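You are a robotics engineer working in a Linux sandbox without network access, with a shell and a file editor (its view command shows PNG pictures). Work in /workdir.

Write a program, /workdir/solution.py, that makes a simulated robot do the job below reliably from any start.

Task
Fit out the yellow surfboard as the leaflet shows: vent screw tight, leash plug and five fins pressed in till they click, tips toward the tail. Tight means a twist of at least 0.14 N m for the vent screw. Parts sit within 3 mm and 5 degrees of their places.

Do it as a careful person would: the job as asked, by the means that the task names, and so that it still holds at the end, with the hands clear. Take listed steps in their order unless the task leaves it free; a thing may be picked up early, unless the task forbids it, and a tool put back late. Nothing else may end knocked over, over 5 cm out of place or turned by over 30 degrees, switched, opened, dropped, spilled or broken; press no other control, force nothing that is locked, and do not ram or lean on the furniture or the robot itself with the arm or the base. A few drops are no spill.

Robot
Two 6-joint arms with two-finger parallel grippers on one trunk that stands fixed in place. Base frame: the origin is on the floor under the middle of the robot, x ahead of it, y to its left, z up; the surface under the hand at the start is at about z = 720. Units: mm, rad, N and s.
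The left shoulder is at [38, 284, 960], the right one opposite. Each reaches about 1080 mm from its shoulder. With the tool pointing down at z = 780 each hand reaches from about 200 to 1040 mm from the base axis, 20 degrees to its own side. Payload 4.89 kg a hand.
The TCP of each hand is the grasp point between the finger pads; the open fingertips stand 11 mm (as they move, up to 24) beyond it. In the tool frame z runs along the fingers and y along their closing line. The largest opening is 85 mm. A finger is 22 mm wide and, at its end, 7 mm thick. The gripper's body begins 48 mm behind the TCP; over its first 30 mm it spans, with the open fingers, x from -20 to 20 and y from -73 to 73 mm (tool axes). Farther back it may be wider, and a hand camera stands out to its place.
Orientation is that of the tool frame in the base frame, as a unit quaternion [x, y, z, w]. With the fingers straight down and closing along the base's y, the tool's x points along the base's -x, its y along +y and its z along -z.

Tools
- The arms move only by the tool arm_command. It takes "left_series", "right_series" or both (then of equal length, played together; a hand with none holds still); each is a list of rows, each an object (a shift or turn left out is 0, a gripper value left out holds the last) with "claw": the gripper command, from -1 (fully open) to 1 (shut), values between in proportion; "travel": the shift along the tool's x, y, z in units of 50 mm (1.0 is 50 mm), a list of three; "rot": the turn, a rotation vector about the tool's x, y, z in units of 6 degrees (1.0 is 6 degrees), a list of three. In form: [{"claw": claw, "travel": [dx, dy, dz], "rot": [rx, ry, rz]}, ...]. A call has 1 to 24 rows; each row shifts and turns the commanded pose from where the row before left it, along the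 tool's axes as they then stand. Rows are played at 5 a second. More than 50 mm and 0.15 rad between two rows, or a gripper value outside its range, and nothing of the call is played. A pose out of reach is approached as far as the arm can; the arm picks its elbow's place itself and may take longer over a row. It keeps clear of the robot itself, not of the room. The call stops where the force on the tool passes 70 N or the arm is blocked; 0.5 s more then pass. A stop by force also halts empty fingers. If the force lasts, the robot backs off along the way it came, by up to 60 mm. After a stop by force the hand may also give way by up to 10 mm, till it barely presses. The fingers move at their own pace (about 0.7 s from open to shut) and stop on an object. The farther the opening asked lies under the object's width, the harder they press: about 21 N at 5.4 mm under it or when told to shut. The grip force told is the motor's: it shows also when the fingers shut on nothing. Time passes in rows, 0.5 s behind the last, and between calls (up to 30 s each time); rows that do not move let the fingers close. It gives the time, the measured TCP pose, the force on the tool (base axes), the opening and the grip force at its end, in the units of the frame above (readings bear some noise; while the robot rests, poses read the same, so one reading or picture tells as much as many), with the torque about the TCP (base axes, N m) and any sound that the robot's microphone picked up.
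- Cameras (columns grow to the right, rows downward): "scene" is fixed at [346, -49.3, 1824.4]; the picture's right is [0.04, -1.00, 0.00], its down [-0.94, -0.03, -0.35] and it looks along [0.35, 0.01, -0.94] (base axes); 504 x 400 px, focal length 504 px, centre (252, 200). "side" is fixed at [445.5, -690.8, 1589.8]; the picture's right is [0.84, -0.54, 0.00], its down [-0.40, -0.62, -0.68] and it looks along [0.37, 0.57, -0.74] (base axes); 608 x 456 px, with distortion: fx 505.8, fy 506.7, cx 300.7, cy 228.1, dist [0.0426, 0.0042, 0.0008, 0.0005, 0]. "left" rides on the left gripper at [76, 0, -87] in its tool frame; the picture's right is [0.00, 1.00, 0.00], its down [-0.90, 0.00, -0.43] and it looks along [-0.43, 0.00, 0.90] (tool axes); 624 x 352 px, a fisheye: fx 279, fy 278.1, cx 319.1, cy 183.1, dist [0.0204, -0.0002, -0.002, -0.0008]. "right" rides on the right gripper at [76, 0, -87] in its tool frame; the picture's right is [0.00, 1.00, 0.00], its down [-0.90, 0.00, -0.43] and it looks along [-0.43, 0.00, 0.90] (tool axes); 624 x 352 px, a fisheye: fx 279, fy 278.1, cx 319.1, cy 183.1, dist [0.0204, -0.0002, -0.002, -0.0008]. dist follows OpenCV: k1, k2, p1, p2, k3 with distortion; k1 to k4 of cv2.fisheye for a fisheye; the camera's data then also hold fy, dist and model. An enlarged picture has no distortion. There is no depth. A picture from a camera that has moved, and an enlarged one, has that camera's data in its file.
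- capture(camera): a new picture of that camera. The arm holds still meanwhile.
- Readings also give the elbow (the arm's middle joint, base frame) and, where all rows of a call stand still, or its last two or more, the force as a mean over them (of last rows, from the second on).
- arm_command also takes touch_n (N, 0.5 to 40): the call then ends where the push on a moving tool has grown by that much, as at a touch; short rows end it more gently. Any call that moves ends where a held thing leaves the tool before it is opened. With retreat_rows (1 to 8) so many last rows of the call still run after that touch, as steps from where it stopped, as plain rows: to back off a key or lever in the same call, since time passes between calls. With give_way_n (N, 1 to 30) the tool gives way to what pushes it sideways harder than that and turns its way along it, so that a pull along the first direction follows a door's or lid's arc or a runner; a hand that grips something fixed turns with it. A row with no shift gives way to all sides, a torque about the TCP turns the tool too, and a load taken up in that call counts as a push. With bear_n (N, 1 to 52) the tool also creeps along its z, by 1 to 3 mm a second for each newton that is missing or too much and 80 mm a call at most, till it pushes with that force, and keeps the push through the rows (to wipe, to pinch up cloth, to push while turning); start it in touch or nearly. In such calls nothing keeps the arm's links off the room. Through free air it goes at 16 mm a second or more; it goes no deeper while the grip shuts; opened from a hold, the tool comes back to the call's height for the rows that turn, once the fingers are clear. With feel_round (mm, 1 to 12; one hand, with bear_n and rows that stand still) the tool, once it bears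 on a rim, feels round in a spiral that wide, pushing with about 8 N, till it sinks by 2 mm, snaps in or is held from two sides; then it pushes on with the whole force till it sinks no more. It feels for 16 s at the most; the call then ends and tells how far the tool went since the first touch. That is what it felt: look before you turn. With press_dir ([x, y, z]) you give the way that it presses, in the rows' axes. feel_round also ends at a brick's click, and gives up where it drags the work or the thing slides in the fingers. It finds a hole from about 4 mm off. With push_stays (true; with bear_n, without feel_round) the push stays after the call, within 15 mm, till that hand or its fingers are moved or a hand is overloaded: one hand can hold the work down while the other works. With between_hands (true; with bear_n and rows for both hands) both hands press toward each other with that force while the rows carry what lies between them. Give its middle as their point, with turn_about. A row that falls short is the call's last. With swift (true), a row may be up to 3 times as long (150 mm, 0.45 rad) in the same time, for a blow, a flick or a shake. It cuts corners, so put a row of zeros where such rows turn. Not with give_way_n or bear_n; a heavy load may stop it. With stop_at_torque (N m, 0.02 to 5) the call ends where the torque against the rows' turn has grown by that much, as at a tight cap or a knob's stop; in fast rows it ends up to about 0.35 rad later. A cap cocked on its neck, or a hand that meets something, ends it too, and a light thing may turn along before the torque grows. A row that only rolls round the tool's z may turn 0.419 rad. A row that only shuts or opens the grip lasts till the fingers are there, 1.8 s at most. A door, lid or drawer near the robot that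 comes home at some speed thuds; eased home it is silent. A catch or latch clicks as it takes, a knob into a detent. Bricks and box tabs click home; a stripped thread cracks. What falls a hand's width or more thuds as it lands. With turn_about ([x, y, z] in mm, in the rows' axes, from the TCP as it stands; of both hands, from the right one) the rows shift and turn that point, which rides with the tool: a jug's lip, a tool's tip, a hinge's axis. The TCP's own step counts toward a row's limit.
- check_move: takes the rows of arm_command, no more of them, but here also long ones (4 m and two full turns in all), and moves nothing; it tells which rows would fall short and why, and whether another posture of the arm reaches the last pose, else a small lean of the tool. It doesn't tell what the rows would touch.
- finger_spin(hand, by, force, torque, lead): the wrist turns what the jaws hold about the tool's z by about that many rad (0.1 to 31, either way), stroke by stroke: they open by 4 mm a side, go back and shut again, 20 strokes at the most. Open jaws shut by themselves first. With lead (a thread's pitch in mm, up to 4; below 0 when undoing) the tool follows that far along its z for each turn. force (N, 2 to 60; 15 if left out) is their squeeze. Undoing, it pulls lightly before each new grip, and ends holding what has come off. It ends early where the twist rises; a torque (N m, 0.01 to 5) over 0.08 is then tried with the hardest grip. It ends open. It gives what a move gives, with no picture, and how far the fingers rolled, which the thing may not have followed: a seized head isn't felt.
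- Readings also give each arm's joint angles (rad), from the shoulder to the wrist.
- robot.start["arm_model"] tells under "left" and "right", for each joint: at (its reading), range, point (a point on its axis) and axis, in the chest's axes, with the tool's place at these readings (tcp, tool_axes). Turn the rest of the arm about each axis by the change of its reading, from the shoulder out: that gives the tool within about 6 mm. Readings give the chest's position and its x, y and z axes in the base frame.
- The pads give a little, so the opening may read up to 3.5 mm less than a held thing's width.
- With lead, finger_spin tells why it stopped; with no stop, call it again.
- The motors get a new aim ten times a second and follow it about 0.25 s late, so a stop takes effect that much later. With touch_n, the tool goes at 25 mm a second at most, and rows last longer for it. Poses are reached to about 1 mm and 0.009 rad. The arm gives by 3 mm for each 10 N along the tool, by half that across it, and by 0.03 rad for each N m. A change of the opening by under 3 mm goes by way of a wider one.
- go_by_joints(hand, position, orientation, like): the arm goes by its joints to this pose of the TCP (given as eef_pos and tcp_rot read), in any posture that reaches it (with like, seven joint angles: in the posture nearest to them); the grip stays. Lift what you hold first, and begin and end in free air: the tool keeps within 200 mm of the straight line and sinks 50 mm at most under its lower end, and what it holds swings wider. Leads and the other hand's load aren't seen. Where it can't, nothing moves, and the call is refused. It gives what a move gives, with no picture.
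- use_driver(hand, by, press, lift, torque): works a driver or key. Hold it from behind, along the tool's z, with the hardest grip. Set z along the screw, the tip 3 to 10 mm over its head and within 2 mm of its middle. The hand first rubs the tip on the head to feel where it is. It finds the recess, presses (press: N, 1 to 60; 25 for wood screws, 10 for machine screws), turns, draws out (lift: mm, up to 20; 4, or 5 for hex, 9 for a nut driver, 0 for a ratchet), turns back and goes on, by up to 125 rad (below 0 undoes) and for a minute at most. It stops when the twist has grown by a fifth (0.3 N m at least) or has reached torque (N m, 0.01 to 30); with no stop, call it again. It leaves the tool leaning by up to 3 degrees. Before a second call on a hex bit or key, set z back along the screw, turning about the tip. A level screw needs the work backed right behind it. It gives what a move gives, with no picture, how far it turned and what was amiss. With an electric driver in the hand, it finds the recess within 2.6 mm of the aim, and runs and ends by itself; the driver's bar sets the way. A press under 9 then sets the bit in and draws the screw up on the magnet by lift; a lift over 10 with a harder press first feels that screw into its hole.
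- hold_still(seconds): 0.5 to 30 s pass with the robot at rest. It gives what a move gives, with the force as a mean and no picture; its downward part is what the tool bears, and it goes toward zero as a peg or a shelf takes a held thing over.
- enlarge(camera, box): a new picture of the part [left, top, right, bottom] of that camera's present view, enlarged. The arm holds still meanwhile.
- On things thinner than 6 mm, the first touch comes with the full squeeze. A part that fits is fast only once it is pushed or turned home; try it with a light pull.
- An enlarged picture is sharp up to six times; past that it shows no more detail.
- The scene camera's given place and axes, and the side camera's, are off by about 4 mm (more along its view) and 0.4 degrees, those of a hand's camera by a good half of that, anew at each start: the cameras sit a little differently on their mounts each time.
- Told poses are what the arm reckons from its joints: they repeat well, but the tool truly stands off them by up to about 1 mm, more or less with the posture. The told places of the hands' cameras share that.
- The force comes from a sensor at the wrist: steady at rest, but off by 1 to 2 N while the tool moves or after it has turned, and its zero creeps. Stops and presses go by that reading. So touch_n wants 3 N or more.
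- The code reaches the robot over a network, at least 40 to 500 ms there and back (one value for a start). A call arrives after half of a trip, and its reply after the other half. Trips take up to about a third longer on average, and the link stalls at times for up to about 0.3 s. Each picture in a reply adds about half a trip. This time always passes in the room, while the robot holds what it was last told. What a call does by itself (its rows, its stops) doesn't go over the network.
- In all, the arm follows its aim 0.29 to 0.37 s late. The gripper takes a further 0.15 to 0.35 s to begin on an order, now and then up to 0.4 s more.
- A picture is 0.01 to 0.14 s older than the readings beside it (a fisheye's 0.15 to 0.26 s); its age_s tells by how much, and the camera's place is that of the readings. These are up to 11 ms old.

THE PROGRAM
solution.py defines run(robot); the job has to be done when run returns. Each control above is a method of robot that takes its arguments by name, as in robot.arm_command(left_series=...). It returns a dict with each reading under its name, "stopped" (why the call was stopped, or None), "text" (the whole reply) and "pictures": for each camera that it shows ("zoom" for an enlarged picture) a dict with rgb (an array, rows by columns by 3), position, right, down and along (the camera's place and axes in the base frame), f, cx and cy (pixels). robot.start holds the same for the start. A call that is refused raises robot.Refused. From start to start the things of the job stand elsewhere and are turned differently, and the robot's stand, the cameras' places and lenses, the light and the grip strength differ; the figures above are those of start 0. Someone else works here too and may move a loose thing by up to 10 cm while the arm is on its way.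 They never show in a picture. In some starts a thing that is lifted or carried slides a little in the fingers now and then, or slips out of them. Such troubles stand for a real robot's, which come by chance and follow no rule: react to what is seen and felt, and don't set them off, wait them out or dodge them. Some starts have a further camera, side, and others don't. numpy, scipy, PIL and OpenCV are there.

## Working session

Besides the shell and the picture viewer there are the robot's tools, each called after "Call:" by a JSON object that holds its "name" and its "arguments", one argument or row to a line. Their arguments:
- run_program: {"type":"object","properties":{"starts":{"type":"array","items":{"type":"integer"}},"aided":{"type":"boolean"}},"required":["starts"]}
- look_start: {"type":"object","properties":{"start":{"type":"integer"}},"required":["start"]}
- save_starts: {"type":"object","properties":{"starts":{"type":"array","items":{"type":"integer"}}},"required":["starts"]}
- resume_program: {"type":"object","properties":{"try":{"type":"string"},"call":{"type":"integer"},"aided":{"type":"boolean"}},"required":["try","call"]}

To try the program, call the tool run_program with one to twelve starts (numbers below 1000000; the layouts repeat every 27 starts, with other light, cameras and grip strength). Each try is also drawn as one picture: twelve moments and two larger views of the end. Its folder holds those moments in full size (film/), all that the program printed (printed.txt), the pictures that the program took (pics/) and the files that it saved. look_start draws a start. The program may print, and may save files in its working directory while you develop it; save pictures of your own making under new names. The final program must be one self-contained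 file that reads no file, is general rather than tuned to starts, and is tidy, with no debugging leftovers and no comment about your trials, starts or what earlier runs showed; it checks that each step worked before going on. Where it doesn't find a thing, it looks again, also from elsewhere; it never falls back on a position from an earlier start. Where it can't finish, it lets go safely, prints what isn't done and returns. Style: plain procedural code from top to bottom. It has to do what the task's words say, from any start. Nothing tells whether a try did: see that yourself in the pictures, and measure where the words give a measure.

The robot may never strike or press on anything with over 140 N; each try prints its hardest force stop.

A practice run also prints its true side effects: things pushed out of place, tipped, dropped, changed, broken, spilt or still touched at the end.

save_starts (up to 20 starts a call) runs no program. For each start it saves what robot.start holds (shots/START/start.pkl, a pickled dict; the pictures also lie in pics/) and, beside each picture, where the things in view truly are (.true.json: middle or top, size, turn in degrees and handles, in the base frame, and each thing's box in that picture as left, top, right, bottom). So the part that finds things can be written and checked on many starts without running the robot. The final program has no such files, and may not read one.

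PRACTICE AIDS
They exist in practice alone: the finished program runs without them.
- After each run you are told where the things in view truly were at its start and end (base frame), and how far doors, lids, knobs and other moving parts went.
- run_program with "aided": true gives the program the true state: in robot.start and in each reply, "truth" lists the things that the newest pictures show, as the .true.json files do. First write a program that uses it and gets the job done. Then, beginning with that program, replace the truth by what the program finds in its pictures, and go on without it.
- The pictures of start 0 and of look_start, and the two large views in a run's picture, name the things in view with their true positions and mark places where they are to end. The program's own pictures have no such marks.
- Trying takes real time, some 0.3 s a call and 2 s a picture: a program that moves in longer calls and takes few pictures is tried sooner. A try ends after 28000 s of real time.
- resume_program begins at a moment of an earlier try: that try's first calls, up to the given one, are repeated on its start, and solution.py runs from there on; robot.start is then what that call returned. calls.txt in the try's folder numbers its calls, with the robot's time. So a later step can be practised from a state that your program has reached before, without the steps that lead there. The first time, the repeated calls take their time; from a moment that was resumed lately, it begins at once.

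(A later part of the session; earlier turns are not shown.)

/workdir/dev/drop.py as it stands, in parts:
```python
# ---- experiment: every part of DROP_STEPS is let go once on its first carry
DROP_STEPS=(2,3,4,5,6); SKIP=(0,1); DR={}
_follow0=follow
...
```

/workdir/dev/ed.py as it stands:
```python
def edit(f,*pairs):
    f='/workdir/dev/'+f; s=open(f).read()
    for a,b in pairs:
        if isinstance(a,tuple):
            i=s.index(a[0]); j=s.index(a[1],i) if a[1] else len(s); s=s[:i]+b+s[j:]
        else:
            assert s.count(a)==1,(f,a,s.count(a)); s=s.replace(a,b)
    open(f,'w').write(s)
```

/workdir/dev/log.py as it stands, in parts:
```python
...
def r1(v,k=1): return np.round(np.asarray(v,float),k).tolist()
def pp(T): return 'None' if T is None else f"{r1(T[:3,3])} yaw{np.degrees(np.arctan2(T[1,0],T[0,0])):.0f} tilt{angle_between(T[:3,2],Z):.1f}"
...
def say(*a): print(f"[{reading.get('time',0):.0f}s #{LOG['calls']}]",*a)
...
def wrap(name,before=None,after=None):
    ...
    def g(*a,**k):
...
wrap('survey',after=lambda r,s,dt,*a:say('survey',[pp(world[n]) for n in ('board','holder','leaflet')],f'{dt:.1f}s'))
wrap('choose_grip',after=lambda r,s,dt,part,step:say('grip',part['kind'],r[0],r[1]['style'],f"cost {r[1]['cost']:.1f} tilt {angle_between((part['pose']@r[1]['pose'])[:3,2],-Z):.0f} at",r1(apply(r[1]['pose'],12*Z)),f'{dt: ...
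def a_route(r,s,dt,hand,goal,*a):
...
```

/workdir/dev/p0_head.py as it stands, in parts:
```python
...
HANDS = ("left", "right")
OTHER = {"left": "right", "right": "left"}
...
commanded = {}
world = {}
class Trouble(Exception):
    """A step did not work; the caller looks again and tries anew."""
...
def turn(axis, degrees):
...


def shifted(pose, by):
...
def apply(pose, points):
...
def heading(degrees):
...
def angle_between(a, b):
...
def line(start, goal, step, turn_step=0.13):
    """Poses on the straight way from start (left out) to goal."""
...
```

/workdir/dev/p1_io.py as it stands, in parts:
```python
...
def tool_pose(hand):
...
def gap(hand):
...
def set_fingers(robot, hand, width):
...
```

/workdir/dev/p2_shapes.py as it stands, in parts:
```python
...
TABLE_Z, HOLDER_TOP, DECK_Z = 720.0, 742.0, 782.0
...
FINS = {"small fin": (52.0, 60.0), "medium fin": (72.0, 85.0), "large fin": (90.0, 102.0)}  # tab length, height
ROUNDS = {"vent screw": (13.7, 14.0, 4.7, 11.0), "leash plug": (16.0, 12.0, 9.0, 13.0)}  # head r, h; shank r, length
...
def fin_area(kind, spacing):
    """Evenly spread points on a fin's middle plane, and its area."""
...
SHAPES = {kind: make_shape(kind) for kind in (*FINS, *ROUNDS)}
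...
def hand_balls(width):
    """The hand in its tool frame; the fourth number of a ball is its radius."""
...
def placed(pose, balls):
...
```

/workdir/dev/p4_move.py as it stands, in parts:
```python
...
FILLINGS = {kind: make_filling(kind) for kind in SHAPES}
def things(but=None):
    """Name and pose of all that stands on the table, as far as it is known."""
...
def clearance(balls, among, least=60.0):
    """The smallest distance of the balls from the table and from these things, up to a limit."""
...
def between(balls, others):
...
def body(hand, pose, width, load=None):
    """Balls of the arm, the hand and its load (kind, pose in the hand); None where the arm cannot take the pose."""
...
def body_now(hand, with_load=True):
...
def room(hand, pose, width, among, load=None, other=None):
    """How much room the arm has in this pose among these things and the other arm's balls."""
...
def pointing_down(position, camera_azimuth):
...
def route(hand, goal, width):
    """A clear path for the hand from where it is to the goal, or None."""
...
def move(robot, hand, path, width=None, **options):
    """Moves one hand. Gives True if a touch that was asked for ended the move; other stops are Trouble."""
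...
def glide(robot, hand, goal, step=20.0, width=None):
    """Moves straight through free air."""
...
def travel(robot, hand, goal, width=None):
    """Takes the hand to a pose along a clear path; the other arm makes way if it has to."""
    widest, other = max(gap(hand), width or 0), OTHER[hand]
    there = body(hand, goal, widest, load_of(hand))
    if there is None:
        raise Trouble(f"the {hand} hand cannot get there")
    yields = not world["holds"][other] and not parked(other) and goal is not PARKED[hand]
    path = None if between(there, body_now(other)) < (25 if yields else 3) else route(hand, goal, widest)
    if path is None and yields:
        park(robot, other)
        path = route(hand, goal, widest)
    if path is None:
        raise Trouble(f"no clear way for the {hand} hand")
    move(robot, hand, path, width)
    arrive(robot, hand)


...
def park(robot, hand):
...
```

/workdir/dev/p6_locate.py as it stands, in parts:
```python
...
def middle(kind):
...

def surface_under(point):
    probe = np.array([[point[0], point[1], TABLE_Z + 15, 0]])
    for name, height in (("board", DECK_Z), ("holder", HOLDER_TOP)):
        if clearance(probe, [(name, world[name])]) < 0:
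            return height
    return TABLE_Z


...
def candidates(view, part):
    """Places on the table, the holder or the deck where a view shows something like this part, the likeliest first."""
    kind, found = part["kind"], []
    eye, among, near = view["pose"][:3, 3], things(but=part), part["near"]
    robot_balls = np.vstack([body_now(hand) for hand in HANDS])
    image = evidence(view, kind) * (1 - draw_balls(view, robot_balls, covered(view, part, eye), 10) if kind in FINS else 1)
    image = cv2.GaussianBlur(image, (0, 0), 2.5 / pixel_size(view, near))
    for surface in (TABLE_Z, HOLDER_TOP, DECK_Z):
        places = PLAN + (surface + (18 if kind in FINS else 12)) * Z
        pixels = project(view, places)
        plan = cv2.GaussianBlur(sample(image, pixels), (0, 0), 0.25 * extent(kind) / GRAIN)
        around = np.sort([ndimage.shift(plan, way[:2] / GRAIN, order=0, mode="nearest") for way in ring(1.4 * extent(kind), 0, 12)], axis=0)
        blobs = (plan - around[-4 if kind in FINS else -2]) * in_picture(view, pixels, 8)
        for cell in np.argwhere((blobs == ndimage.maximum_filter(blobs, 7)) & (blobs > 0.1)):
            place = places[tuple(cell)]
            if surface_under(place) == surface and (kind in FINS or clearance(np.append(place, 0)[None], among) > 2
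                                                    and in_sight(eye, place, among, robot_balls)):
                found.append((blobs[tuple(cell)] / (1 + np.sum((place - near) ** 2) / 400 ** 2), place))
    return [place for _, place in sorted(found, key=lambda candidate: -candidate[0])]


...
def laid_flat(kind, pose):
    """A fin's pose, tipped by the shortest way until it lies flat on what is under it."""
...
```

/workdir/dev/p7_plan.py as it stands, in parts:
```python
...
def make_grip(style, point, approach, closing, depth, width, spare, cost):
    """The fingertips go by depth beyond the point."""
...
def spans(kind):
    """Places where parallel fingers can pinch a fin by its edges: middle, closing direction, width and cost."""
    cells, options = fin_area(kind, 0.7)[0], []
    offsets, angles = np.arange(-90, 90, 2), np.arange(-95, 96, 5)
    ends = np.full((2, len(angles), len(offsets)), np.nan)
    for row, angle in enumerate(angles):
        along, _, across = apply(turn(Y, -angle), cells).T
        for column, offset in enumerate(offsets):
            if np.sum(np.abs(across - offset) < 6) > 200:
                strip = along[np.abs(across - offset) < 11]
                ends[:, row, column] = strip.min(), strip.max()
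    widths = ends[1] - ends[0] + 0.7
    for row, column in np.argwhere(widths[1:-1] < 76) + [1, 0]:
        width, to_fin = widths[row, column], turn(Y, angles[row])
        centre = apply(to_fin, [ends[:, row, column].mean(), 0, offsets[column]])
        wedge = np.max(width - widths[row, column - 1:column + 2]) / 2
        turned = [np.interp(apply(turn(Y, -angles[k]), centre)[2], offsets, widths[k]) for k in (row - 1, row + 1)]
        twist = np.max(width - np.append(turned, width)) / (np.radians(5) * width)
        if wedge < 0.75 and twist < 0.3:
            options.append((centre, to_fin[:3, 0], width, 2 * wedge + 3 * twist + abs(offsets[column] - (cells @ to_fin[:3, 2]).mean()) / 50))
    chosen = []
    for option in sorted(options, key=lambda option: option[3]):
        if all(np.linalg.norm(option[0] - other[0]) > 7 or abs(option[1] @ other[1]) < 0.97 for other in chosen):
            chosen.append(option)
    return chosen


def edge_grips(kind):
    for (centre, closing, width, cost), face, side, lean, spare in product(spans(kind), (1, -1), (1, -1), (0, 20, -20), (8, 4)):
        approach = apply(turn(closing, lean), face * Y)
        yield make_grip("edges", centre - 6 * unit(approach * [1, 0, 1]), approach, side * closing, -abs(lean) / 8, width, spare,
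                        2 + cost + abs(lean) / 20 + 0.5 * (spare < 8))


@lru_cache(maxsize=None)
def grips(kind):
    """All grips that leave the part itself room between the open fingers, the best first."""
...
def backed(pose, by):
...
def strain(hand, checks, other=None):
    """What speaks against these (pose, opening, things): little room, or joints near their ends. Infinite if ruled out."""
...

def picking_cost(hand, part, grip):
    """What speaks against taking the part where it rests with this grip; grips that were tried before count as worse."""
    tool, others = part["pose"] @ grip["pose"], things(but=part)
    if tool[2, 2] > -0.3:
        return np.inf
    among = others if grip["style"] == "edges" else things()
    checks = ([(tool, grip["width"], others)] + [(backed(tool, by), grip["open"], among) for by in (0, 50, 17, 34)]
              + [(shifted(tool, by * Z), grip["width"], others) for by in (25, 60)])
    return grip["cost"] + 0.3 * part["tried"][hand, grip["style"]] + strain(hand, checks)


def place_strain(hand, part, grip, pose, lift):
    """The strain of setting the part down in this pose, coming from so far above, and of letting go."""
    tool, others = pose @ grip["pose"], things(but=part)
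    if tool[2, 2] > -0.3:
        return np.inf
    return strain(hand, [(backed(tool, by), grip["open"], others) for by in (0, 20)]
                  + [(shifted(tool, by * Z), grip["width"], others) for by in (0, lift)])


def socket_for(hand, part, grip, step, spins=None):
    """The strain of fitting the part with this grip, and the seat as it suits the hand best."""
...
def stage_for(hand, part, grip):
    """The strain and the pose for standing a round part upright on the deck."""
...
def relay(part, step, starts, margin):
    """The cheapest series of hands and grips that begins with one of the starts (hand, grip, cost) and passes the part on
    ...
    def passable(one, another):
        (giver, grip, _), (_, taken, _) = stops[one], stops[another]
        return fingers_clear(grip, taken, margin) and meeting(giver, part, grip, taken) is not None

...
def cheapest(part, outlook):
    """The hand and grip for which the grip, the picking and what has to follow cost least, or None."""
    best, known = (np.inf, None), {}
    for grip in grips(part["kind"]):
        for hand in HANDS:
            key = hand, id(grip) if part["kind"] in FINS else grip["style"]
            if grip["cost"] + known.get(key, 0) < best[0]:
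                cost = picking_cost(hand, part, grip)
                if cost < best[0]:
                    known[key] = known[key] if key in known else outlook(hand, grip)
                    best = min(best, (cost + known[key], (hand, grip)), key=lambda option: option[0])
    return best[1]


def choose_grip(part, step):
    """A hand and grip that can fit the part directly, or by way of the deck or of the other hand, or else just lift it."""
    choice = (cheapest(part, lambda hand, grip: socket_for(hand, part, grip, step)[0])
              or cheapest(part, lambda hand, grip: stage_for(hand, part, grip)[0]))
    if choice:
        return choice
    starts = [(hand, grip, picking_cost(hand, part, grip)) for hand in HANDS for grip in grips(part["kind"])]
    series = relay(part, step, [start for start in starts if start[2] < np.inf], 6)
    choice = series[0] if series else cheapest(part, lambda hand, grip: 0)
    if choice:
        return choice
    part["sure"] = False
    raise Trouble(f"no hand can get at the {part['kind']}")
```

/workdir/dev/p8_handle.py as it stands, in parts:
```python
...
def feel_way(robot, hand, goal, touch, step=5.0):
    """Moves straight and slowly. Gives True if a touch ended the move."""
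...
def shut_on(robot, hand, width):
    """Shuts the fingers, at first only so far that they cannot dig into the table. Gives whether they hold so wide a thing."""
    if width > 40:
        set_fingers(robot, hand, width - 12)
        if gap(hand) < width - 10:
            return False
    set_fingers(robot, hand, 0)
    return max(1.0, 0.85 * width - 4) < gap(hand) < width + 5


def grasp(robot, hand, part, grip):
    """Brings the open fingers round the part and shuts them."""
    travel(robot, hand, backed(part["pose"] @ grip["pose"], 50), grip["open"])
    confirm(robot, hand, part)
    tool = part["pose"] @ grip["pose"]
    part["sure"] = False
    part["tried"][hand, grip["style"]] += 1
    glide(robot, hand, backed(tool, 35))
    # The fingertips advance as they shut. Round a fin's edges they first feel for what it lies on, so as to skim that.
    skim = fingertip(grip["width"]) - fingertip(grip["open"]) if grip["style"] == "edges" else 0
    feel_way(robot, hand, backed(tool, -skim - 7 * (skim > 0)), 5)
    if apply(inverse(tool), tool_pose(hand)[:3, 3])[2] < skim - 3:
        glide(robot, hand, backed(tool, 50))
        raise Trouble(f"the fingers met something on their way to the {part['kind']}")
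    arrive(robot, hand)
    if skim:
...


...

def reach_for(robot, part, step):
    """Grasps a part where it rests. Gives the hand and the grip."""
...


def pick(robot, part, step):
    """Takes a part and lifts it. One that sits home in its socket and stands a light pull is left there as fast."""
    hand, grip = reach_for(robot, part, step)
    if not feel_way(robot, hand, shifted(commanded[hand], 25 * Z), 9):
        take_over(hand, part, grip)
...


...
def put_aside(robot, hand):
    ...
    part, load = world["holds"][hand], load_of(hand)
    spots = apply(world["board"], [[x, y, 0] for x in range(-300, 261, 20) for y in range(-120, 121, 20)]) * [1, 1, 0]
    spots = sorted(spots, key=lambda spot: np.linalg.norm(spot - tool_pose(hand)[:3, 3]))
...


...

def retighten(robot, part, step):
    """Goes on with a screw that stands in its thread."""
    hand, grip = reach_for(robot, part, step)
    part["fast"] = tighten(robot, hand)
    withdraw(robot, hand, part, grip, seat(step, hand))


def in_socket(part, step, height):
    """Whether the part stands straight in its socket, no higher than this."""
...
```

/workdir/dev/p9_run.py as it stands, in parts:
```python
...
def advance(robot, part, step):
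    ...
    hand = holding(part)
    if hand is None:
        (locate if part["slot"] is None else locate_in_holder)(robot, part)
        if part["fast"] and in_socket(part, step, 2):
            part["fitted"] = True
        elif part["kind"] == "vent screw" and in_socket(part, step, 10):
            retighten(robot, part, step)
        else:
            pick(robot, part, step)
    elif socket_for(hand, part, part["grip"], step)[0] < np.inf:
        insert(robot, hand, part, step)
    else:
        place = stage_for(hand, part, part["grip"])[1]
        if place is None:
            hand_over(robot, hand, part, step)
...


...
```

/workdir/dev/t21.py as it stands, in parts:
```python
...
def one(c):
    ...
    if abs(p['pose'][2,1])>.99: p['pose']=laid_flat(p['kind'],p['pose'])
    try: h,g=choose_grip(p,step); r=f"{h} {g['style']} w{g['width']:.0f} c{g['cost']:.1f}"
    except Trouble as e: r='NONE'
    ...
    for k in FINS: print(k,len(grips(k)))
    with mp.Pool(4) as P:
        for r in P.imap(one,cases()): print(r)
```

```bash
cd /workdir/runs; cat 023_start*/log.txt | grep -E "TEST" | sed -E 's/^\[[0-9]+s #[0-9]+\] TEST //; s/the fingers //; s/ the .* fin//' | sort | cut -c1-110; cat 023_start*/log.txt | grep -E "DRAG" | sed -E 's/^\[[0-9]+s #[0-9]+\] DRAG //' | sort | cut -c1-140
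```

```text
large fin 0 0 unreachable
large fin 0 0 w71 OK 70.7 70.7 70.7 [-1.0, -1.0, 5.0]
large fin 0 0 w71 OK 71.3 71.3 71.3 [-1.0, 1.0, 2.0]
large fin 0 20 w71 OK 74.1 74.1 74.1 [-1.0, -1.0, 1.0]
large fin 1 0 unreachable
large fin 1 0 w64 OK 62.5 62.5 62.5 [-1.0, -1.0, 4.0]
large fin 1 0 w64 OK 63.2 63.2 63.2 [-1.0, 0.0, 4.0]
large fin 1 20 unreachable
large fin 1 20 w64 LOST 68.4 [0.0, -0.0, 1.0]
large fin 1 20 w64 OK 64.0 64.0 64.0 [-1.0, 0.0, 3.0]
large fin 1 20 w64 OK 66.1 66.1 66.1 [0.0, -1.0, 2.0]
large fin 3 0 w28 GRASP missed
large fin 3 0 w28 OK 26.9 26.9 26.9 [1.0, 1.0, 3.0]
large fin 3 0 w28 OK 27.3 27.3 27.3 [-3.0, 0.0, 8.0]
large fin 3 20 unreachable
large fin 3 20 unreachable
large fin 3 20 w28 LOST 31.4 [1.0, 0.0, 2.0]
large fin 3 20 w28 LOST 32.5 [0.0, 0.0, 1.0]
large fin 4 0 unreachable
large fin 4 0 unreachable
large fin 4 0 w23 LOST 19.6 [1.0, 0.0, 3.0]
large fin 4 0 w23 LOST 20.3 [1.0, -0.0, 2.0]
large fin 5 0 unreachable
large fin 5 0 unreachable
large fin 5 0 unreachable
large fin 5 0 w58 LOST 56.2 [0.0, 2.0, 3.0]
large fin 5 0 w58 OK 55.9 55.9 55.9 [-0.0, -1.0, 4.0]
large fin 5 0 w58 OK 56.3 56.3 56.3 [-1.0, -1.0, 4.0]
large fin 5 0 w58 OK 56.4 56.4 56.4 [-0.0, -2.0, 2.0]
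large fin 5 0 w58 OK 59.2 59.2 59.2 [-1.0, -2.0, 3.0]
large fin 5 20 unreachable
large fin 5 20 w58 GRASP missed
large fin 5 20 w58 GRASP missed
large fin 5 20 w58 GRASP missed
large fin 6 0 w45 GRASP missed
large fin 6 0 w45 OK 41.6 40.9 40.9 [-1.0, 0.0, 3.0]
large fin 6 0 w45 OK 42.9 41.3 41.0 [-2.0, -1.0, 3.0]
large fin 6 0 w45 OK 43.9 42.5 40.1 [0.0, 2.0, 3.0]
large fin 6 0 w45 OK 45.2 45.2 45.2 [0.0, 0.0, 2.0]
large fin 6 20 unreachable
large fin 6 20 w45 GRASP missed
large fin 6 20 w45 LOST 48.8 [1.0, -0.0, 1.0]
large fin 6 20 w45 LOST 49.1 [1.0, 0.0, 1.0]
large fin 7 0 unreachable
large fin 7 0 w34 GRASP missed
large fin 7 0 w34 OK 34.7 34.7 34.7 [-0.0, 2.0, 2.0]
large fin 7 0 w34 OK 34.7 34.7 34.7 [-1.0, 0.0, 3.0]
large fin 7 0 w34 OK 35.7 35.7 35.7 [-1.0, 0.0, 3.0]
large fin 7 20 unreachable
large fin 7 20 unreachable
large fin 7 20 unreachable
large fin 7 20 w34 GRASP is not where it was seen
large fin 7 20 w34 OK 36.6 36.6 36.6 [-0.0, -0.0, 1.0]
large fin 7 20 w34 OK 36.7 36.7 36.7 [0.0, 0.0, 3.0]
large fin 7 20 w34 OK 37.1 37.1 37.1 [-0.0, -0.0, 2.0]
large fin 7 20 w34 OK 37.7 37.7 37.1 [1.0, -0.0, 2.0]
large fin 8 0 w53 OK 53.6 53.6 53.6 [-0.0, 1.0, 3.0]
large fin 8 0 w53 OK 54.2 54.2 54.2 [-0.0, 0.0, 2.0]
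large fin 8 0 w53 OK 54.4 54.4 54.4 [-1.0, -1.0, 4.0]
large fin 8 0 w53 OK 55.1 55.1 55.1 [-1.0, -1.0, 1.0]
large fin 8 20 unreachable
large fin 8 20 w53 GRASP missed
large fin 8 20 w53 GRASP missed
large fin 8 20 w53 GRASP missed
medium fin 0 0 w64 OK 59.2 59.2 59.2 [-0.0, -1.0, 4.0]
medium fin 0 20 w64 OK 65.2 65.2 65.2 [0.0, -1.0, 2.0]
medium fin 2 20 w75 OK 76.4 76.4 76.4 [-1.0, -1.0, 3.0]
medium fin 3 20 w73 OK 76.8 76.8 76.8 [0.0, 0.0, 1.0]
medium fin 4 0 w75 OK 75.2 75.2 75.2 [-1.0, -1.0, 4.0]
medium fin 4 20 w75 GRASP missed
medium fin 5 0 w72 OK 72.0 72.0 72.0 [-1.0, -1.0, 10.0]
medium fin 8 0 w72 GRASP missed
small fin 0 20 w58 OK 54.0 54.0 54.0 [0.0, -1.0, 7.0]
small fin 1 20 w60 OK 60.7 60.7 60.7 [-1.0, 1.0, 2.0]
small fin 3 20 w52 GRASP missed
small fin 4 20 w61 OK 60.3 60.3 60.3 [-2.0, -0.0, 4.0]
small fin 5 20 w63 GRASP missed
small fin 6 0 w58 OK 59.2 59.2 59.2 [0.0, -2.0, 1.0]
small fin 6 20 w58 OK 58.1 58.1 58.1 [0.0, -2.0, 3.0]
small fin 8 20 w63 OK 59.2 59.2 59.2 [1.0, 0.0, 5.0]
large fin 14 35 tool [0.0, -37.3, -1.3] F [-0.3, 5.6, 14.5] fin [0.0, -38.0, -1.0] 0.0
large fin 14 35 tool [0.1, -38.2, -0.2] F [0.0, 4.8, 12.5] fin [0.0, -38.0, 0.0] 1.0
large fin 14 35 tool [0.3, -37.7, -0.2] F [0.8, 6.0, 13.8] fin [0.0, -39.0, 0.0] 0.0
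large fin 14 35 tool [0.4, -37.9, -0.4] F [0.0, 6.2, 15.1] fin [0.0, -38.0, 0.0] 0.0
large fin 14 35 tool [0.6, -38.7, -0.6] F [-1.0, 5.6, 14.7] fin [1.0, -39.0, 0.0] 0.0
large fin 14 35 tool [0.7, -38.1, -0.3] F [-0.3, 5.8, 15.1] fin [1.0, -38.0, 0.0] 1.0
large fin 14 35 tool [1.1, -39.1, -0.5] F [-0.6, 3.9, 13.9] fin [1.0, -39.0, 0.0] 0.0
large fin 4 0 tool [-0.1, 38.7, 0.1] F [-0.3, -1.8, 4.2] fin [0.0, 38.0, 0.0] 0.0
large fin 4 0 tool [-0.2, 39.3, 0.2] F [0.1, -2.2, 4.5] fin [0.0, 38.0, 0.0] 0.0
large fin 4 0 tool [-0.2, 39.5, 0.2] F [-0.3, -1.7, 4.1] fin [0.0, 38.0, 0.0] 0.0
large fin 4 0 tool [0.2, 40.1, 0.0] F [0.1, -1.7, 3.1] fin [0.0, 38.0, 0.0] 1.0
large fin 4 0 tool [0.2, 40.3, 0.4] F [-0.6, -1.2, 2.1] fin [0.0, 38.0, 0.0] 0.0
large fin 4 0 tool [0.3, 39.8, 0.0] F [0.0, -2.1, 3.9] fin [0.0, 38.0, 0.0] 0.0
large fin 4 0 tool [0.4, 38.8, 1.0] F [-0.4, -3.6, 5.8] fin [7.0, 26.0, 1.0] 21.0
large fin 4 0 tool [0.6, 38.7, 0.1] F [0.3, -2.6, 4.9] fin [0.0, 39.0, 0.0] 0.0
large fin 8 0 tool [-0.1, -38.1, -0.1] F [-0.4, 3.0, 8.7] fin [0.0, -38.0, 0.0] 0.0
large fin 8 0 tool [0.2, -38.3, -0.3] F [0.4, 3.3, 7.4] fin [0.0, -38.0, 0.0] -1.0
large fin 8 0 tool [0.2, -38.9, -0.1] F [0.0, 4.2, 7.6] fin [0.0, -39.0, 0.0] 0.0
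large fin 8 0 tool [0.6, -39.1, -0.1] F [-1.3, 2.5, 7.5] fin [1.0, -39.0, 0.0] 0.0
large fin 8 0 tool [0.8, -38.6, -1.0] F [-0.3, 3.1, 7.5] fin [1.0, -37.0, -1.0] 0.0
large fin 8 0 tool [0.9, -39.3, -0.3] F [-0.8, 2.7, 8.2] fin [1.0, -39.0, 0.0] 0.0
large fin 8 0 tool [1.2, -38.2, -0.3] F [0.0, 2.9, 8.0] fin [1.0, -38.0, 0.0] 0.0
large fin 8 0 tool [1.3, -38.8, -0.3] F [-0.1, 3.3, 9.0] fin [1.0, -39.0, 0.0] 0.0
large fin 8 35 tool [-0.2, 38.7, 0.0] F [0.1, -2.8, 6.8] fin [1.0, 39.0, 0.0] 0.0
large fin 8 35 tool [0.0, 37.8, 0.7] F [0.5, -6.0, 9.6] fin [0.0, 39.0, 1.0] 1.0
large fin 8 35 tool [0.0, 38.7, 0.0] F [0.7, -3.6, 8.6] fin [0.0, 39.0, 0.0] 0.0
large fin 8 35 tool [0.1, 38.1, -0.2] F [0.0, -3.3, 8.7] fin [0.0, 38.0, 0.0] 0.0
large fin 8 35 tool [0.3, 38.1, -0.1] F [-0.6, -3.0, 7.6] fin [1.0, 38.0, 0.0] 0.0
large fin 8 35 tool [0.4, 38.4, -0.1] F [0.3, -2.9, 7.6] fin [0.0, 39.0, 0.0] 0.0
large fin 8 35 tool [0.8, 37.8, -0.4] F [0.4, -4.2, 8.3] fin [0.0, 38.0, 0.0] 0.0
large fin 8 35 tool [1.3, 37.6, 0.0] F [-0.8, -4.4, 8.9] fin [2.0, 37.0, 0.0] 0.0
medium fin 4 0 tool [-0.2, 39.8, 0.1] F [0.2, -1.5, 3.4] fin [-1.0, 40.0, 0.0] 0.0
medium fin 8 0 tool [0.5, -38.7, 0.0] F [-0.1, 3.5, 7.4] fin [1.0, -39.0, 0.0] 0.0
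medium fin 8 35 tool [0.1, 39.7, -0.3] F [0.1, -2.9, 8.0] fin [0.0, 39.0, 0.0] 0.0
small fin 4 0 tool [0.4, 38.4, -0.5] F [-0.9, -3.1, 4.6] fin [0.0, 39.0, 0.0] 0.0
small fin 8 0 tool [0.9, -37.7, -0.4] F [0.1, 3.2, 8.3] fin [1.0, -38.0, 0.0] 0.0
small fin 8 35 tool [-0.2, 37.5, -0.1] F [-0.3, -3.4, 7.3] fin [0.0, 38.0, 0.0] 0.0
trouble the left hand fell short
trouble the left hand fell short
trouble the left hand fell short
```

```bash
cd /workdir/dev
python3 - <<'E'
from ed import edit
edit('p6_locate.py',
 ('''def surface_under(point):
    probe''','''def surface_under(point):
    """The height of the deck, the holder or the table, whichever comes first below the point."""
    probe'''),
 ("        if clearance(probe, [(name, world[name])]) < 0:","        if height < point[2] + 3 and clearance(probe, [(name, world[name])]) < 0:"),
 ("if surface_under(place) == surface and (kind in FINS or clearance(np.append(place, 0)[None], among) > 2\n                                                    and in_sight",
  "if surface_under(place + 100 * Z) == surface and (kind in FINS or clearance(np.append(place, 0)[None], among) > 2\n                                                              and in_sight"))
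edit('p8_handle.py',
 ("""    spots = apply(world["board"], [[x, y, 0] for x in range(-300, 261, 20) for y in range(-120, 121, 20)]) * [1, 1, 0]""",
  """    spots = apply(world["board"], [[x, y, 0] for x in range(-300, 261, 20) for y in range(-120, 121, 20)])"""),
 ("""    part["tried"][hand, grip["style"]] += 1""","""    part["tried"][hand, grip["style"], grip["width"]] += 1"""),
 (('def reach_for(','def pick('),'''def make_way(robot, hand, tool, width):
    """Parks the other arm if it is near to where this hand is about to work."""
    if between(body(hand, tool, width), body_now(OTHER[hand])) < 90:
        park(robot, OTHER[hand])


def reach_for(robot, part, hand, grip):
    make_way(robot, hand, part["pose"] @ grip["pose"], grip["open"])
    grasp(robot, hand, part, grip)


def drag(robot, part):
    """Draws a part into the open under the tips of shut fingers."""
    part["sure"] = False
    hand, tool, way = choose_drag(part)
    make_way(robot, hand, tool, 0)
    travel(robot, hand, backed(tool, 30), 0)
    if feel_way(robot, hand, backed(tool, -8), 3, 2.5):
        start = commanded[hand]
        move(robot, hand, [start] * 3 + line(start, shifted(start, way), max(5, np.linalg.norm(way) / 20)), bear_n=6,
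             press_dir=(-start[2, :3]).tolist())
        part["pose"] = shifted(part["pose"], (tool_pose(hand) - start)[:3, 3])
    glide(robot, hand, backed(commanded[hand], 30))


'''),
 ('''def pick(robot, part, step):
    """Takes a part and lifts it. One that sits home in its socket and stands a light pull is left there as fast."""
    hand, grip = reach_for(robot, part, step)
''','''def pick(robot, part, step, hand, grip):
    """Takes a part and lifts it. One that sits home in its socket and stands a light pull is left there as fast."""
    reach_for(robot, part, hand, grip)
'''),
 ('''def retighten(robot, part, step):
    """Goes on with a screw that stands in its thread."""
    hand, grip = reach_for(robot, part, step)
''','''def retighten(robot, part, step, hand, grip):
    """Goes on with a screw that stands in its thread."""
    reach_for(robot, part, hand, grip)
'''))
edit('p9_run.py',
 (('    if hand is None:\n','    elif socket_for'),'''    if hand is None:
        (locate if part["slot"] is None else locate_in_holder)(robot, part)
        part["fitted"] = part["fast"] and in_socket(part, step, 2)
        if part["fitted"]:
            return
        choice = choose_grip(part, step)
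        if choice is None:
            drag(robot, part)
        elif part["kind"] == "vent screw" and in_socket(part, step, 10):
            retighten(robot, part, step, *choice)
        else:
            pick(robot, part, step, *choice)
'''))
edit('p7_plan.py',
 ("        if wedge < 0.75 and twist < 0.3:\n","        if wedge < 0.7 and twist < 0.3 and width > 30 and np.sum(np.linalg.norm(cells - centre, axis=1) < 6) > 215:\n"),
 ("> 7 or abs(option[1] @ other[1]) < 0.97 for","> 0.1 * (150 - FINS[kind][1]) or abs(option[1] @ other[1]) < 0.95 for"),
 (("def edge_grips(kind):","@lru_cache"),'''def edge_grips(kind):
    for (centre, closing, width, cost), face, side, spare in product(spans(kind), (1, -1), (1, -1), (8, 4)):
        yield make_grip("edges", centre, face * Y, side * closing, 0, width, spare, 2 + cost + 0.5 * (spare < 8))


'''),
 (("def picking_cost(","def place_strain("),'''def picking_cost(hand, part, grip, pose):
    """What speaks against taking the part from this pose with this grip; grips that were tried before count as worse."""
    tool, others, tries = pose @ grip["pose"], things(but=part), part["tried"][hand, grip["style"], grip["width"]]
    if tool[2, 2] > -0.3:
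        return np.inf
    among = others if grip["style"] == "edges" else others + [(part["kind"], pose)]
    checks = ([(tool, grip["width"], others)] + [(backed(tool, by), grip["open"], among) for by in (0, 50, 17, 34)]
              + [(shifted(tool, by * Z), grip["width"], others) for by in (25, 60)])
    return grip["cost"] + 0.4 * tries + strain(hand, checks)


'''),
 ("cost = picking_cost(hand, part, grip)\n","cost = picking_cost(hand, part, grip, part[\"pose\"])\n"),
 (("def choose_grip(",None),'''def choose_grip(part, step):
    """A hand and grip that can fit the part directly, or by way of the deck or of the other hand, or else just lift it; or None."""
    choice = (cheapest(part, lambda hand, grip: socket_for(hand, part, grip, step)[0])
              or cheapest(part, lambda hand, grip: stage_for(hand, part, grip)[0]))
    if choice:
        return choice
    starts = [(hand, grip, picking_cost(hand, part, grip, part["pose"])) for hand in HANDS for grip in grips(part["kind"])]
    starts = sorted((start for start in starts if start[2] < np.inf), key=lambda start: start[2])
    return (relay(part, step, starts, 6) or starts)[0][:2] if starts else None


def presses(part):
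    """Hands and tool poses that set shut fingertips on the part, the most upright and central ones first."""
    kind, pose, others = part["kind"], part["pose"], things(but=part)
    centre = apply(pose, middle(kind))
    if kind in FINS:
        points = sorted(apply(pose, fin_area(kind, 12)[0]) + 3 * Z, key=lambda point: np.linalg.norm(point - centre))
    else:
        points = [np.append(centre[:2], apply(pose, np.vstack(SHAPES[kind]))[:, 2].max())]
    points = [point for point in points if clearance(np.append(point + 12 * Z, 6)[None], others) > 0]
    leans = [(0, 0)] + list(product((20, 40, 55), range(0, 360, 45)))
    for (tilt, azimuth), roll in product(leans, range(0, 360, 30)):
        tool = turn(heading(azimuth), tilt) @ pointing_down((0, 0, 0), roll)
        tips = placed(tool, hand_balls(0))
        tip = tips[tips[:, 2] < tips[:, 2].min() + 0.5].mean(0)
        for hand in HANDS:
            tools = (shifted(tool, point - tip[:3] + tip[3] * Z) for point in points)
            free = (tool for tool in tools if strain(hand, [(backed(tool, by), 0, others) for by in (0, 30)]) < np.inf)
            yield from ((hand, tool) for tool in islice(free, 2))


def choose_drag(part):
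    """The hand, its pose and the shift with which to drag a part to where it can be grasped, or at least to more room."""
    kind, pose, others = part["kind"], part["pose"], things(but=part)
    centre, options = apply(pose, middle(kind)), []
    walls = [thing for thing in others if thing[0] != "board" or kind in ROUNDS]
    handy = [grip for grip in grips(kind) if grip["style"] == "edges"] or grips(kind)[::20]
    least = min(clearance(placed(pose, FILLINGS[kind]), walls), 0) - 3
    for azimuth in range(0, 360, 20):
        for length in (20, 40, 60, 80, 110, 140, 170, 200):
            way = length * heading(azimuth)
            goal = laid_flat(kind, shifted(pose, way)) if kind in FINS else shifted(pose, way)
            if (clearance(placed(shifted(pose, way), FILLINGS[kind]), walls) < least or (centre + way)[0] < world["board"][0, 3] - 165
                    or surface_under(centre + way) < surface_under(centre) == DECK_Z):
                break
            cost = min(picking_cost(hand, part, grip, goal) for hand in HANDS for grip in handy)
            space = clearance(placed(shifted(goal, 30 * Z), FILLINGS[kind]), others, 30)
            options.append((min(cost, 9) + length / 100 - space / 20 + 2 * part["tried"]["drag", azimuth], azimuth, way))
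    starts = list(islice(presses(part), 150))
    for _, azimuth, way in sorted(options, key=lambda option: option[0]):
        shares = np.linspace(1, 0, int(np.linalg.norm(way) / 15) + 1, endpoint=False)
        for hand, tool in starts:
            checks = [(shifted(tool, share * way), 0, others) for share in shares] + [(backed(shifted(tool, way), 30), 0, others)]
            if strain(hand, checks) < np.inf:
                part["tried"]["drag", azimuth] += 1
                return hand, tool, way
    raise Trouble(f"no hand can get at the {kind}")
'''))
edit('log.py',("wrap('choose_grip',after=lambda r,s,dt,part,step:say(","wrap('choose_drag',after=lambda r,s,dt,part:say('drag',part['kind'],r[0],pp(r[1]),r1(r[2],0),f'{dt:.1f}s'))\nwrap('choose_grip',after=lambda r,s,dt,part,step:r and say("),
 ("""f"cost {r[1]['cost']:.1f} tilt""","""f"w{r[1]['width']:.0f} cost {r[1]['cost']:.1f} tilt"""))
edit('t21.py',(("    try: h,g=choose_grip","    return f"),'''    r=''
    for it in range(4):
        ch=choose_grip(p,step)
        if ch: h,g=ch; r+=f"{h} {g['style']} w{g['width']:.0f} c{g['cost']:.1f}"; break
        t1=time.time()
        try: h,T,w=choose_drag(p)
        except Trouble as e: r+='NONE'; break
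        r+=f"drag {h} tilt{angle_between(T[:3,2],-Z):.0f} {w[:2].round()} {time.time()-t1:.0f}s route {route(h,backed(T,30),85) is not None}; "; p['pose']=laid_flat(p['kind'],shifted(p['pose'],w))
'''),("mp.Pool(4)","mp.Pool(2)"))
E
python3 t20.py | cut -c1-600; timeout 550 python3 t21.py
```

```text
small fin 19 0.7
   0 [-5. 15.] 10 58 0.0;   1 [ 6. 15.] -30 60 0.01;   2 [1. 6.] -25 61 0.2;   3 [2. 6.] -45 63 0.21;   4 [-2.  4.] 20 58 0.21;   5 [14. 23.] -45 57 0.25;   6 [1. 8.] -5 63 0.31;   7 [ 5. 12.] -65 65 0.33;   8 [ 2. -6.] 30 57 0.38;   9 [-3. -3.] -15 61 0.41;   10 [ 3. -6.] 10 59 0.44;   11 [16. 22.] 90 71 0.56;   12 [ 2. 32.] -10 44 0.63;   13 [-4. -2.] -35 62 0.81;   14 [ 6. 19.] -85 68 0.98;   15 [-5. 12.] -75 59 1.03;   16 [16. 18.] -65 66 1.04;   17 [ 8. 40.] -20 36 1.13;   18 [-14.  14.] 90 57 1.62;
medium fin 12 0.7
   0 [-4. 34.] 0 64 0.16;   1 [-6. 15.] 15 75 0.17;   2 [-4.  7.] 20 75 0.31;   3 [-6. 28.] 5 70 0.37;   4 [-1. -0.] 25 75 0.45;   5 [-1. 40.] -5 59 0.46;   6 [ 4. 48.] -10 53 1.0;   7 [-6. 18.] -70 75 1.14;   8 [-14.  20.] -80 72 1.28;   9 [21. 61.] -40 36 1.29;   10 [14. 54.] -30 43 1.55;   11 [25. 67.] -40 31 1.99;
large fin 12 0.8
   0 [-0. 48.] -5 71 0.48;   1 [ 4. 56.] -10 64 0.76;   2 [35. 85.] -40 32 1.44;   3 [ 9. 62.] -15 58 1.45;   4 [21. 71.] -35 45 1.56;   5 [32. 81.] -45 34 1.57;   6 [15. 63.] -30 53 1.59;   7 [26. 75.] -40 41 1.91;   8 [16. 68.] -25 50 1.96;   9 [26. 80.] -30 39 2.15;   10 [40. 81.] -65 33 2.52;   11 [-30.  21.] -85 72 2.93;
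small fin 1847
medium fin 1341
large fin 1173
(104, 164, 3) medium fin n_z -1.00 [810. 151. 786.] left edges w64 c2.2 9s
(104, 302, 6) large fin n_z 1.00 [646. 288. 786.] right edges w64 c2.8 12s
(105, 280, 5) large fin n_z -1.00 [ 848. -196.  724.] drag right tilt0 [ -35. -197.] 30s route True; right edges w71 c2.5 39s
(82, 83, 2) small fin n_z 1.00 [718.  13. 724.] right edges w58 c2.0 13s
(82, 158, 4) medium fin n_z 1.00 [620.  -4. 724.] drag left tilt20 [-38. -14.] 18s route True; left edges w70 c2.9 35s
(84, 63, 2) small fin n_z -1.00 [625.  47. 724.] drag left tilt0 [-110.    0.] 35s route True; right edges w57 c2.4 55s
(85, 257, 6) large fin n_z 1.00 [697. 219. 786.] right edges w71 c2.5 14s
(92, 216, 5) large fin n_z 1.00 [833. 456. 786.] left edges w64 c2.8 8s
(94, 114, 3) medium fin n_z -1.00 [ 932. -124.  724.] drag right tilt0 [ 10. -17.] 7s route False; right edges w75 c2.2 18s
(94, 200, 5) large fin n_z -1.00 [ 977. -183.  724.] drag right tilt20 [19. -7.] 11s route True; drag right tilt40 [ -7. -39.] 13s route True; drag right tilt0 [ 10. -17.] 4s route True; drag right tilt0 [-10. -17.] 4s route True;  35s
(95, 58, 2) small fin n_z -1.00 [620.  33. 724.] left edges w57 c3.6 11s
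(97, 62, 2) small fin n_z -1.00 [798.   8. 724.] drag left tilt0 [38. 14.] 42s route True; left edges w57 c2.4 62s
(97, 103, 3) medium fin n_z -1.00 [848.  31. 724.] right edges w75 c2.3 9s
(97, 200, 5) large fin n_z 1.00 [961. 191. 724.] drag left tilt20 [15. 13.] 23s route True; left edges w32 c3.4 30s
(97, 262, 6) large fin n_z -1.00 [899. -36. 724.] drag left tilt20 [ -24. -138.] 19s route True; right edges w58 c3.4 29s
(98, 358, 6) large fin n_z -1.00 [797. 347. 786.] left edges w72 c4.9 8s
```

```bash
cd /workdir/dev; python3 - <<'E'
from ed import edit
edit('p7_plan.py',
 ("        if wedge < 0.7 and twist < 0.3 and width > 30 and np.sum(np.linalg.norm(cells - centre, axis=1) < 6) > 215:\n            options.append((centre, to_fin[:3, 0], width, 2 * wedge + 3 * twist + abs(offsets[column] - (cells @ to_fin[:3, 2]).mean()) / 50))\n",
  "        cost = 2 * wedge + 3 * twist + abs(offsets[column] - (cells @ to_fin[:3, 2]).mean()) / 50 + max(abs(angles[row]) - 50, 0) / 50\n"
  "        if cost < 1.65 and width > 30 and (centre[2] < 0 or np.sum(np.linalg.norm(cells - centre, axis=1) < 6) > 215):\n"
  "            options.append((centre, to_fin[:3, 0], width, cost))\n"))
edit('p4_move.py',
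 ("    widest, other = max(gap(hand), width or 0), OTHER[hand]\n","    if width is not None and width < gap(hand) - 3:\n        set_fingers(robot, hand, width)\n    widest, other = max(gap(hand), width or 0), OTHER[hand]\n"))
edit('drop.py',("DROP_STEPS=(2,3,4,5,6); SKIP=(0,1)","DROP_STEPS=range(7); SKIP=()"))
E
python3 t20.py | cut -c1-500; timeout 300 python3 mock.py 0 6 2>&1 | tail -2 | cut -c1-300; ./mk log drop
cat > sumry.sh <<'E'
#!/bin/bash
cd /workdir/runs; for d in $1_start${2:-*}; do echo -n "== ${d#*start}:"; grep -E "DROPPED|Setback|FITTED|GAVE|\] grip|\] hand_over|\] set_down|\] drag|stops so far.*stopped in|Error" $d/log.txt | sed -E 's/^\[[0-9]+s #[0-9]+\] //; s/Setback: /!/; s/ cost.*//; s/TRUE.*//; s/ ?(small|medium|large) fin//g; s/ ?(vent screw|leash plug)//; s/the //g; s/DROPPED.*/DROP/; s/!left fingers\./LOST/; s/!the left fingers\./LOST/; s/grip //; s/(drag \w+).*/\1/; s/ faces w6//; s/ axial w..//; s/.*stops so far.*hardest at ([0-9]+).*/FORCE\1/; s/hand_over .*/HO/; s/set_down .*/SD/; s/== FITTED /=/; s/left/L/; s/right/R/' | grep -v '^!the L fingers' | uniq -c | awk '{c=$1; $1=""; printf "%s%s", (c>1? " "c"x":""), $0} END {print ""}' | sed 's/DROP !the L fingers\./DROP/g; s/DROP LOST/DROP/g' | cut -c1-1000; done
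E
chmod +x sumry.sh
```

```text
small fin 18 0.7
   0 [-5. 15.] 10 58 0.0;   1 [ 6. 15.] -30 60 0.01;   2 [1. 6.] -25 61 0.2;   3 [2. 6.] -45 63 0.21;   4 [-2.  4.] 20 58 0.21;   5 [14. 23.] -45 57 0.25;   6 [1. 8.] -5 63 0.31;   7 [ 2. -6.] 30 57 0.38;   8 [-3. -3.] -15 61 0.41;   9 [ 9. 14.] -50 63 0.43;   10 [ 3. -6.] 10 59 0.44;   11 [ 2. 32.] -10 44 0.63;   12 [  0. -16.] 0 52 0.65;   13 [-4. -2.] -35 62 0.81;   14 [ 7. 15.] -70 66 1.01;   15 [ 8. 40.] -20 36 1.13;   16 [16. 21.] -85 71 1.27;   17 [-5. 12.] -75 59 1.53;
medium fin 11 0.8
   0 [-4. 34.] 0 64 0.16;   1 [-6. 15.] 15 75 0.17;   2 [-4.  7.] 20 75 0.31;   3 [-6. 28.] 5 70 0.37;   4 [-1. -0.] 25 75 0.45;   5 [-1. 40.] -5 59 0.46;   6 [  0. -12.] 0 72 0.76;   7 [ 4. 48.] -10 53 1.0;   8 [21. 61.] -40 36 1.29;   9 [-6. 18.] -70 75 1.54;   10 [14. 54.] -30 43 1.55;
large fin 7 0.8
   0 [-0. 48.] -5 71 0.48;   1 [ 4. 56.] -10 64 0.76;   2 [35. 85.] -40 32 1.44;   3 [ 9. 62.] -15 58 1.45;   4 [21. 71.] -35 45 1.56;   5 [32. 81.] -45 34 1.57;   6 [15. 63.] -30 53 1.59;
0 OK 302s cpu50 R:lean 15  c1.1 L:axial c0.1 | R:axial c0.1 | L: c1.3 | L: c0.9 | L: c1.1 | L: c0.9 | R: c0.6 (route l 34 3s watch) |
6 OK 289s cpu54 L:axial c0.1 | R:axial c0.1 | L: c1.3 | L: c0.9 | R: c1.2 | R: c1.7 L: c1.1 | R: c0.9 |
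2162 solution.py
```

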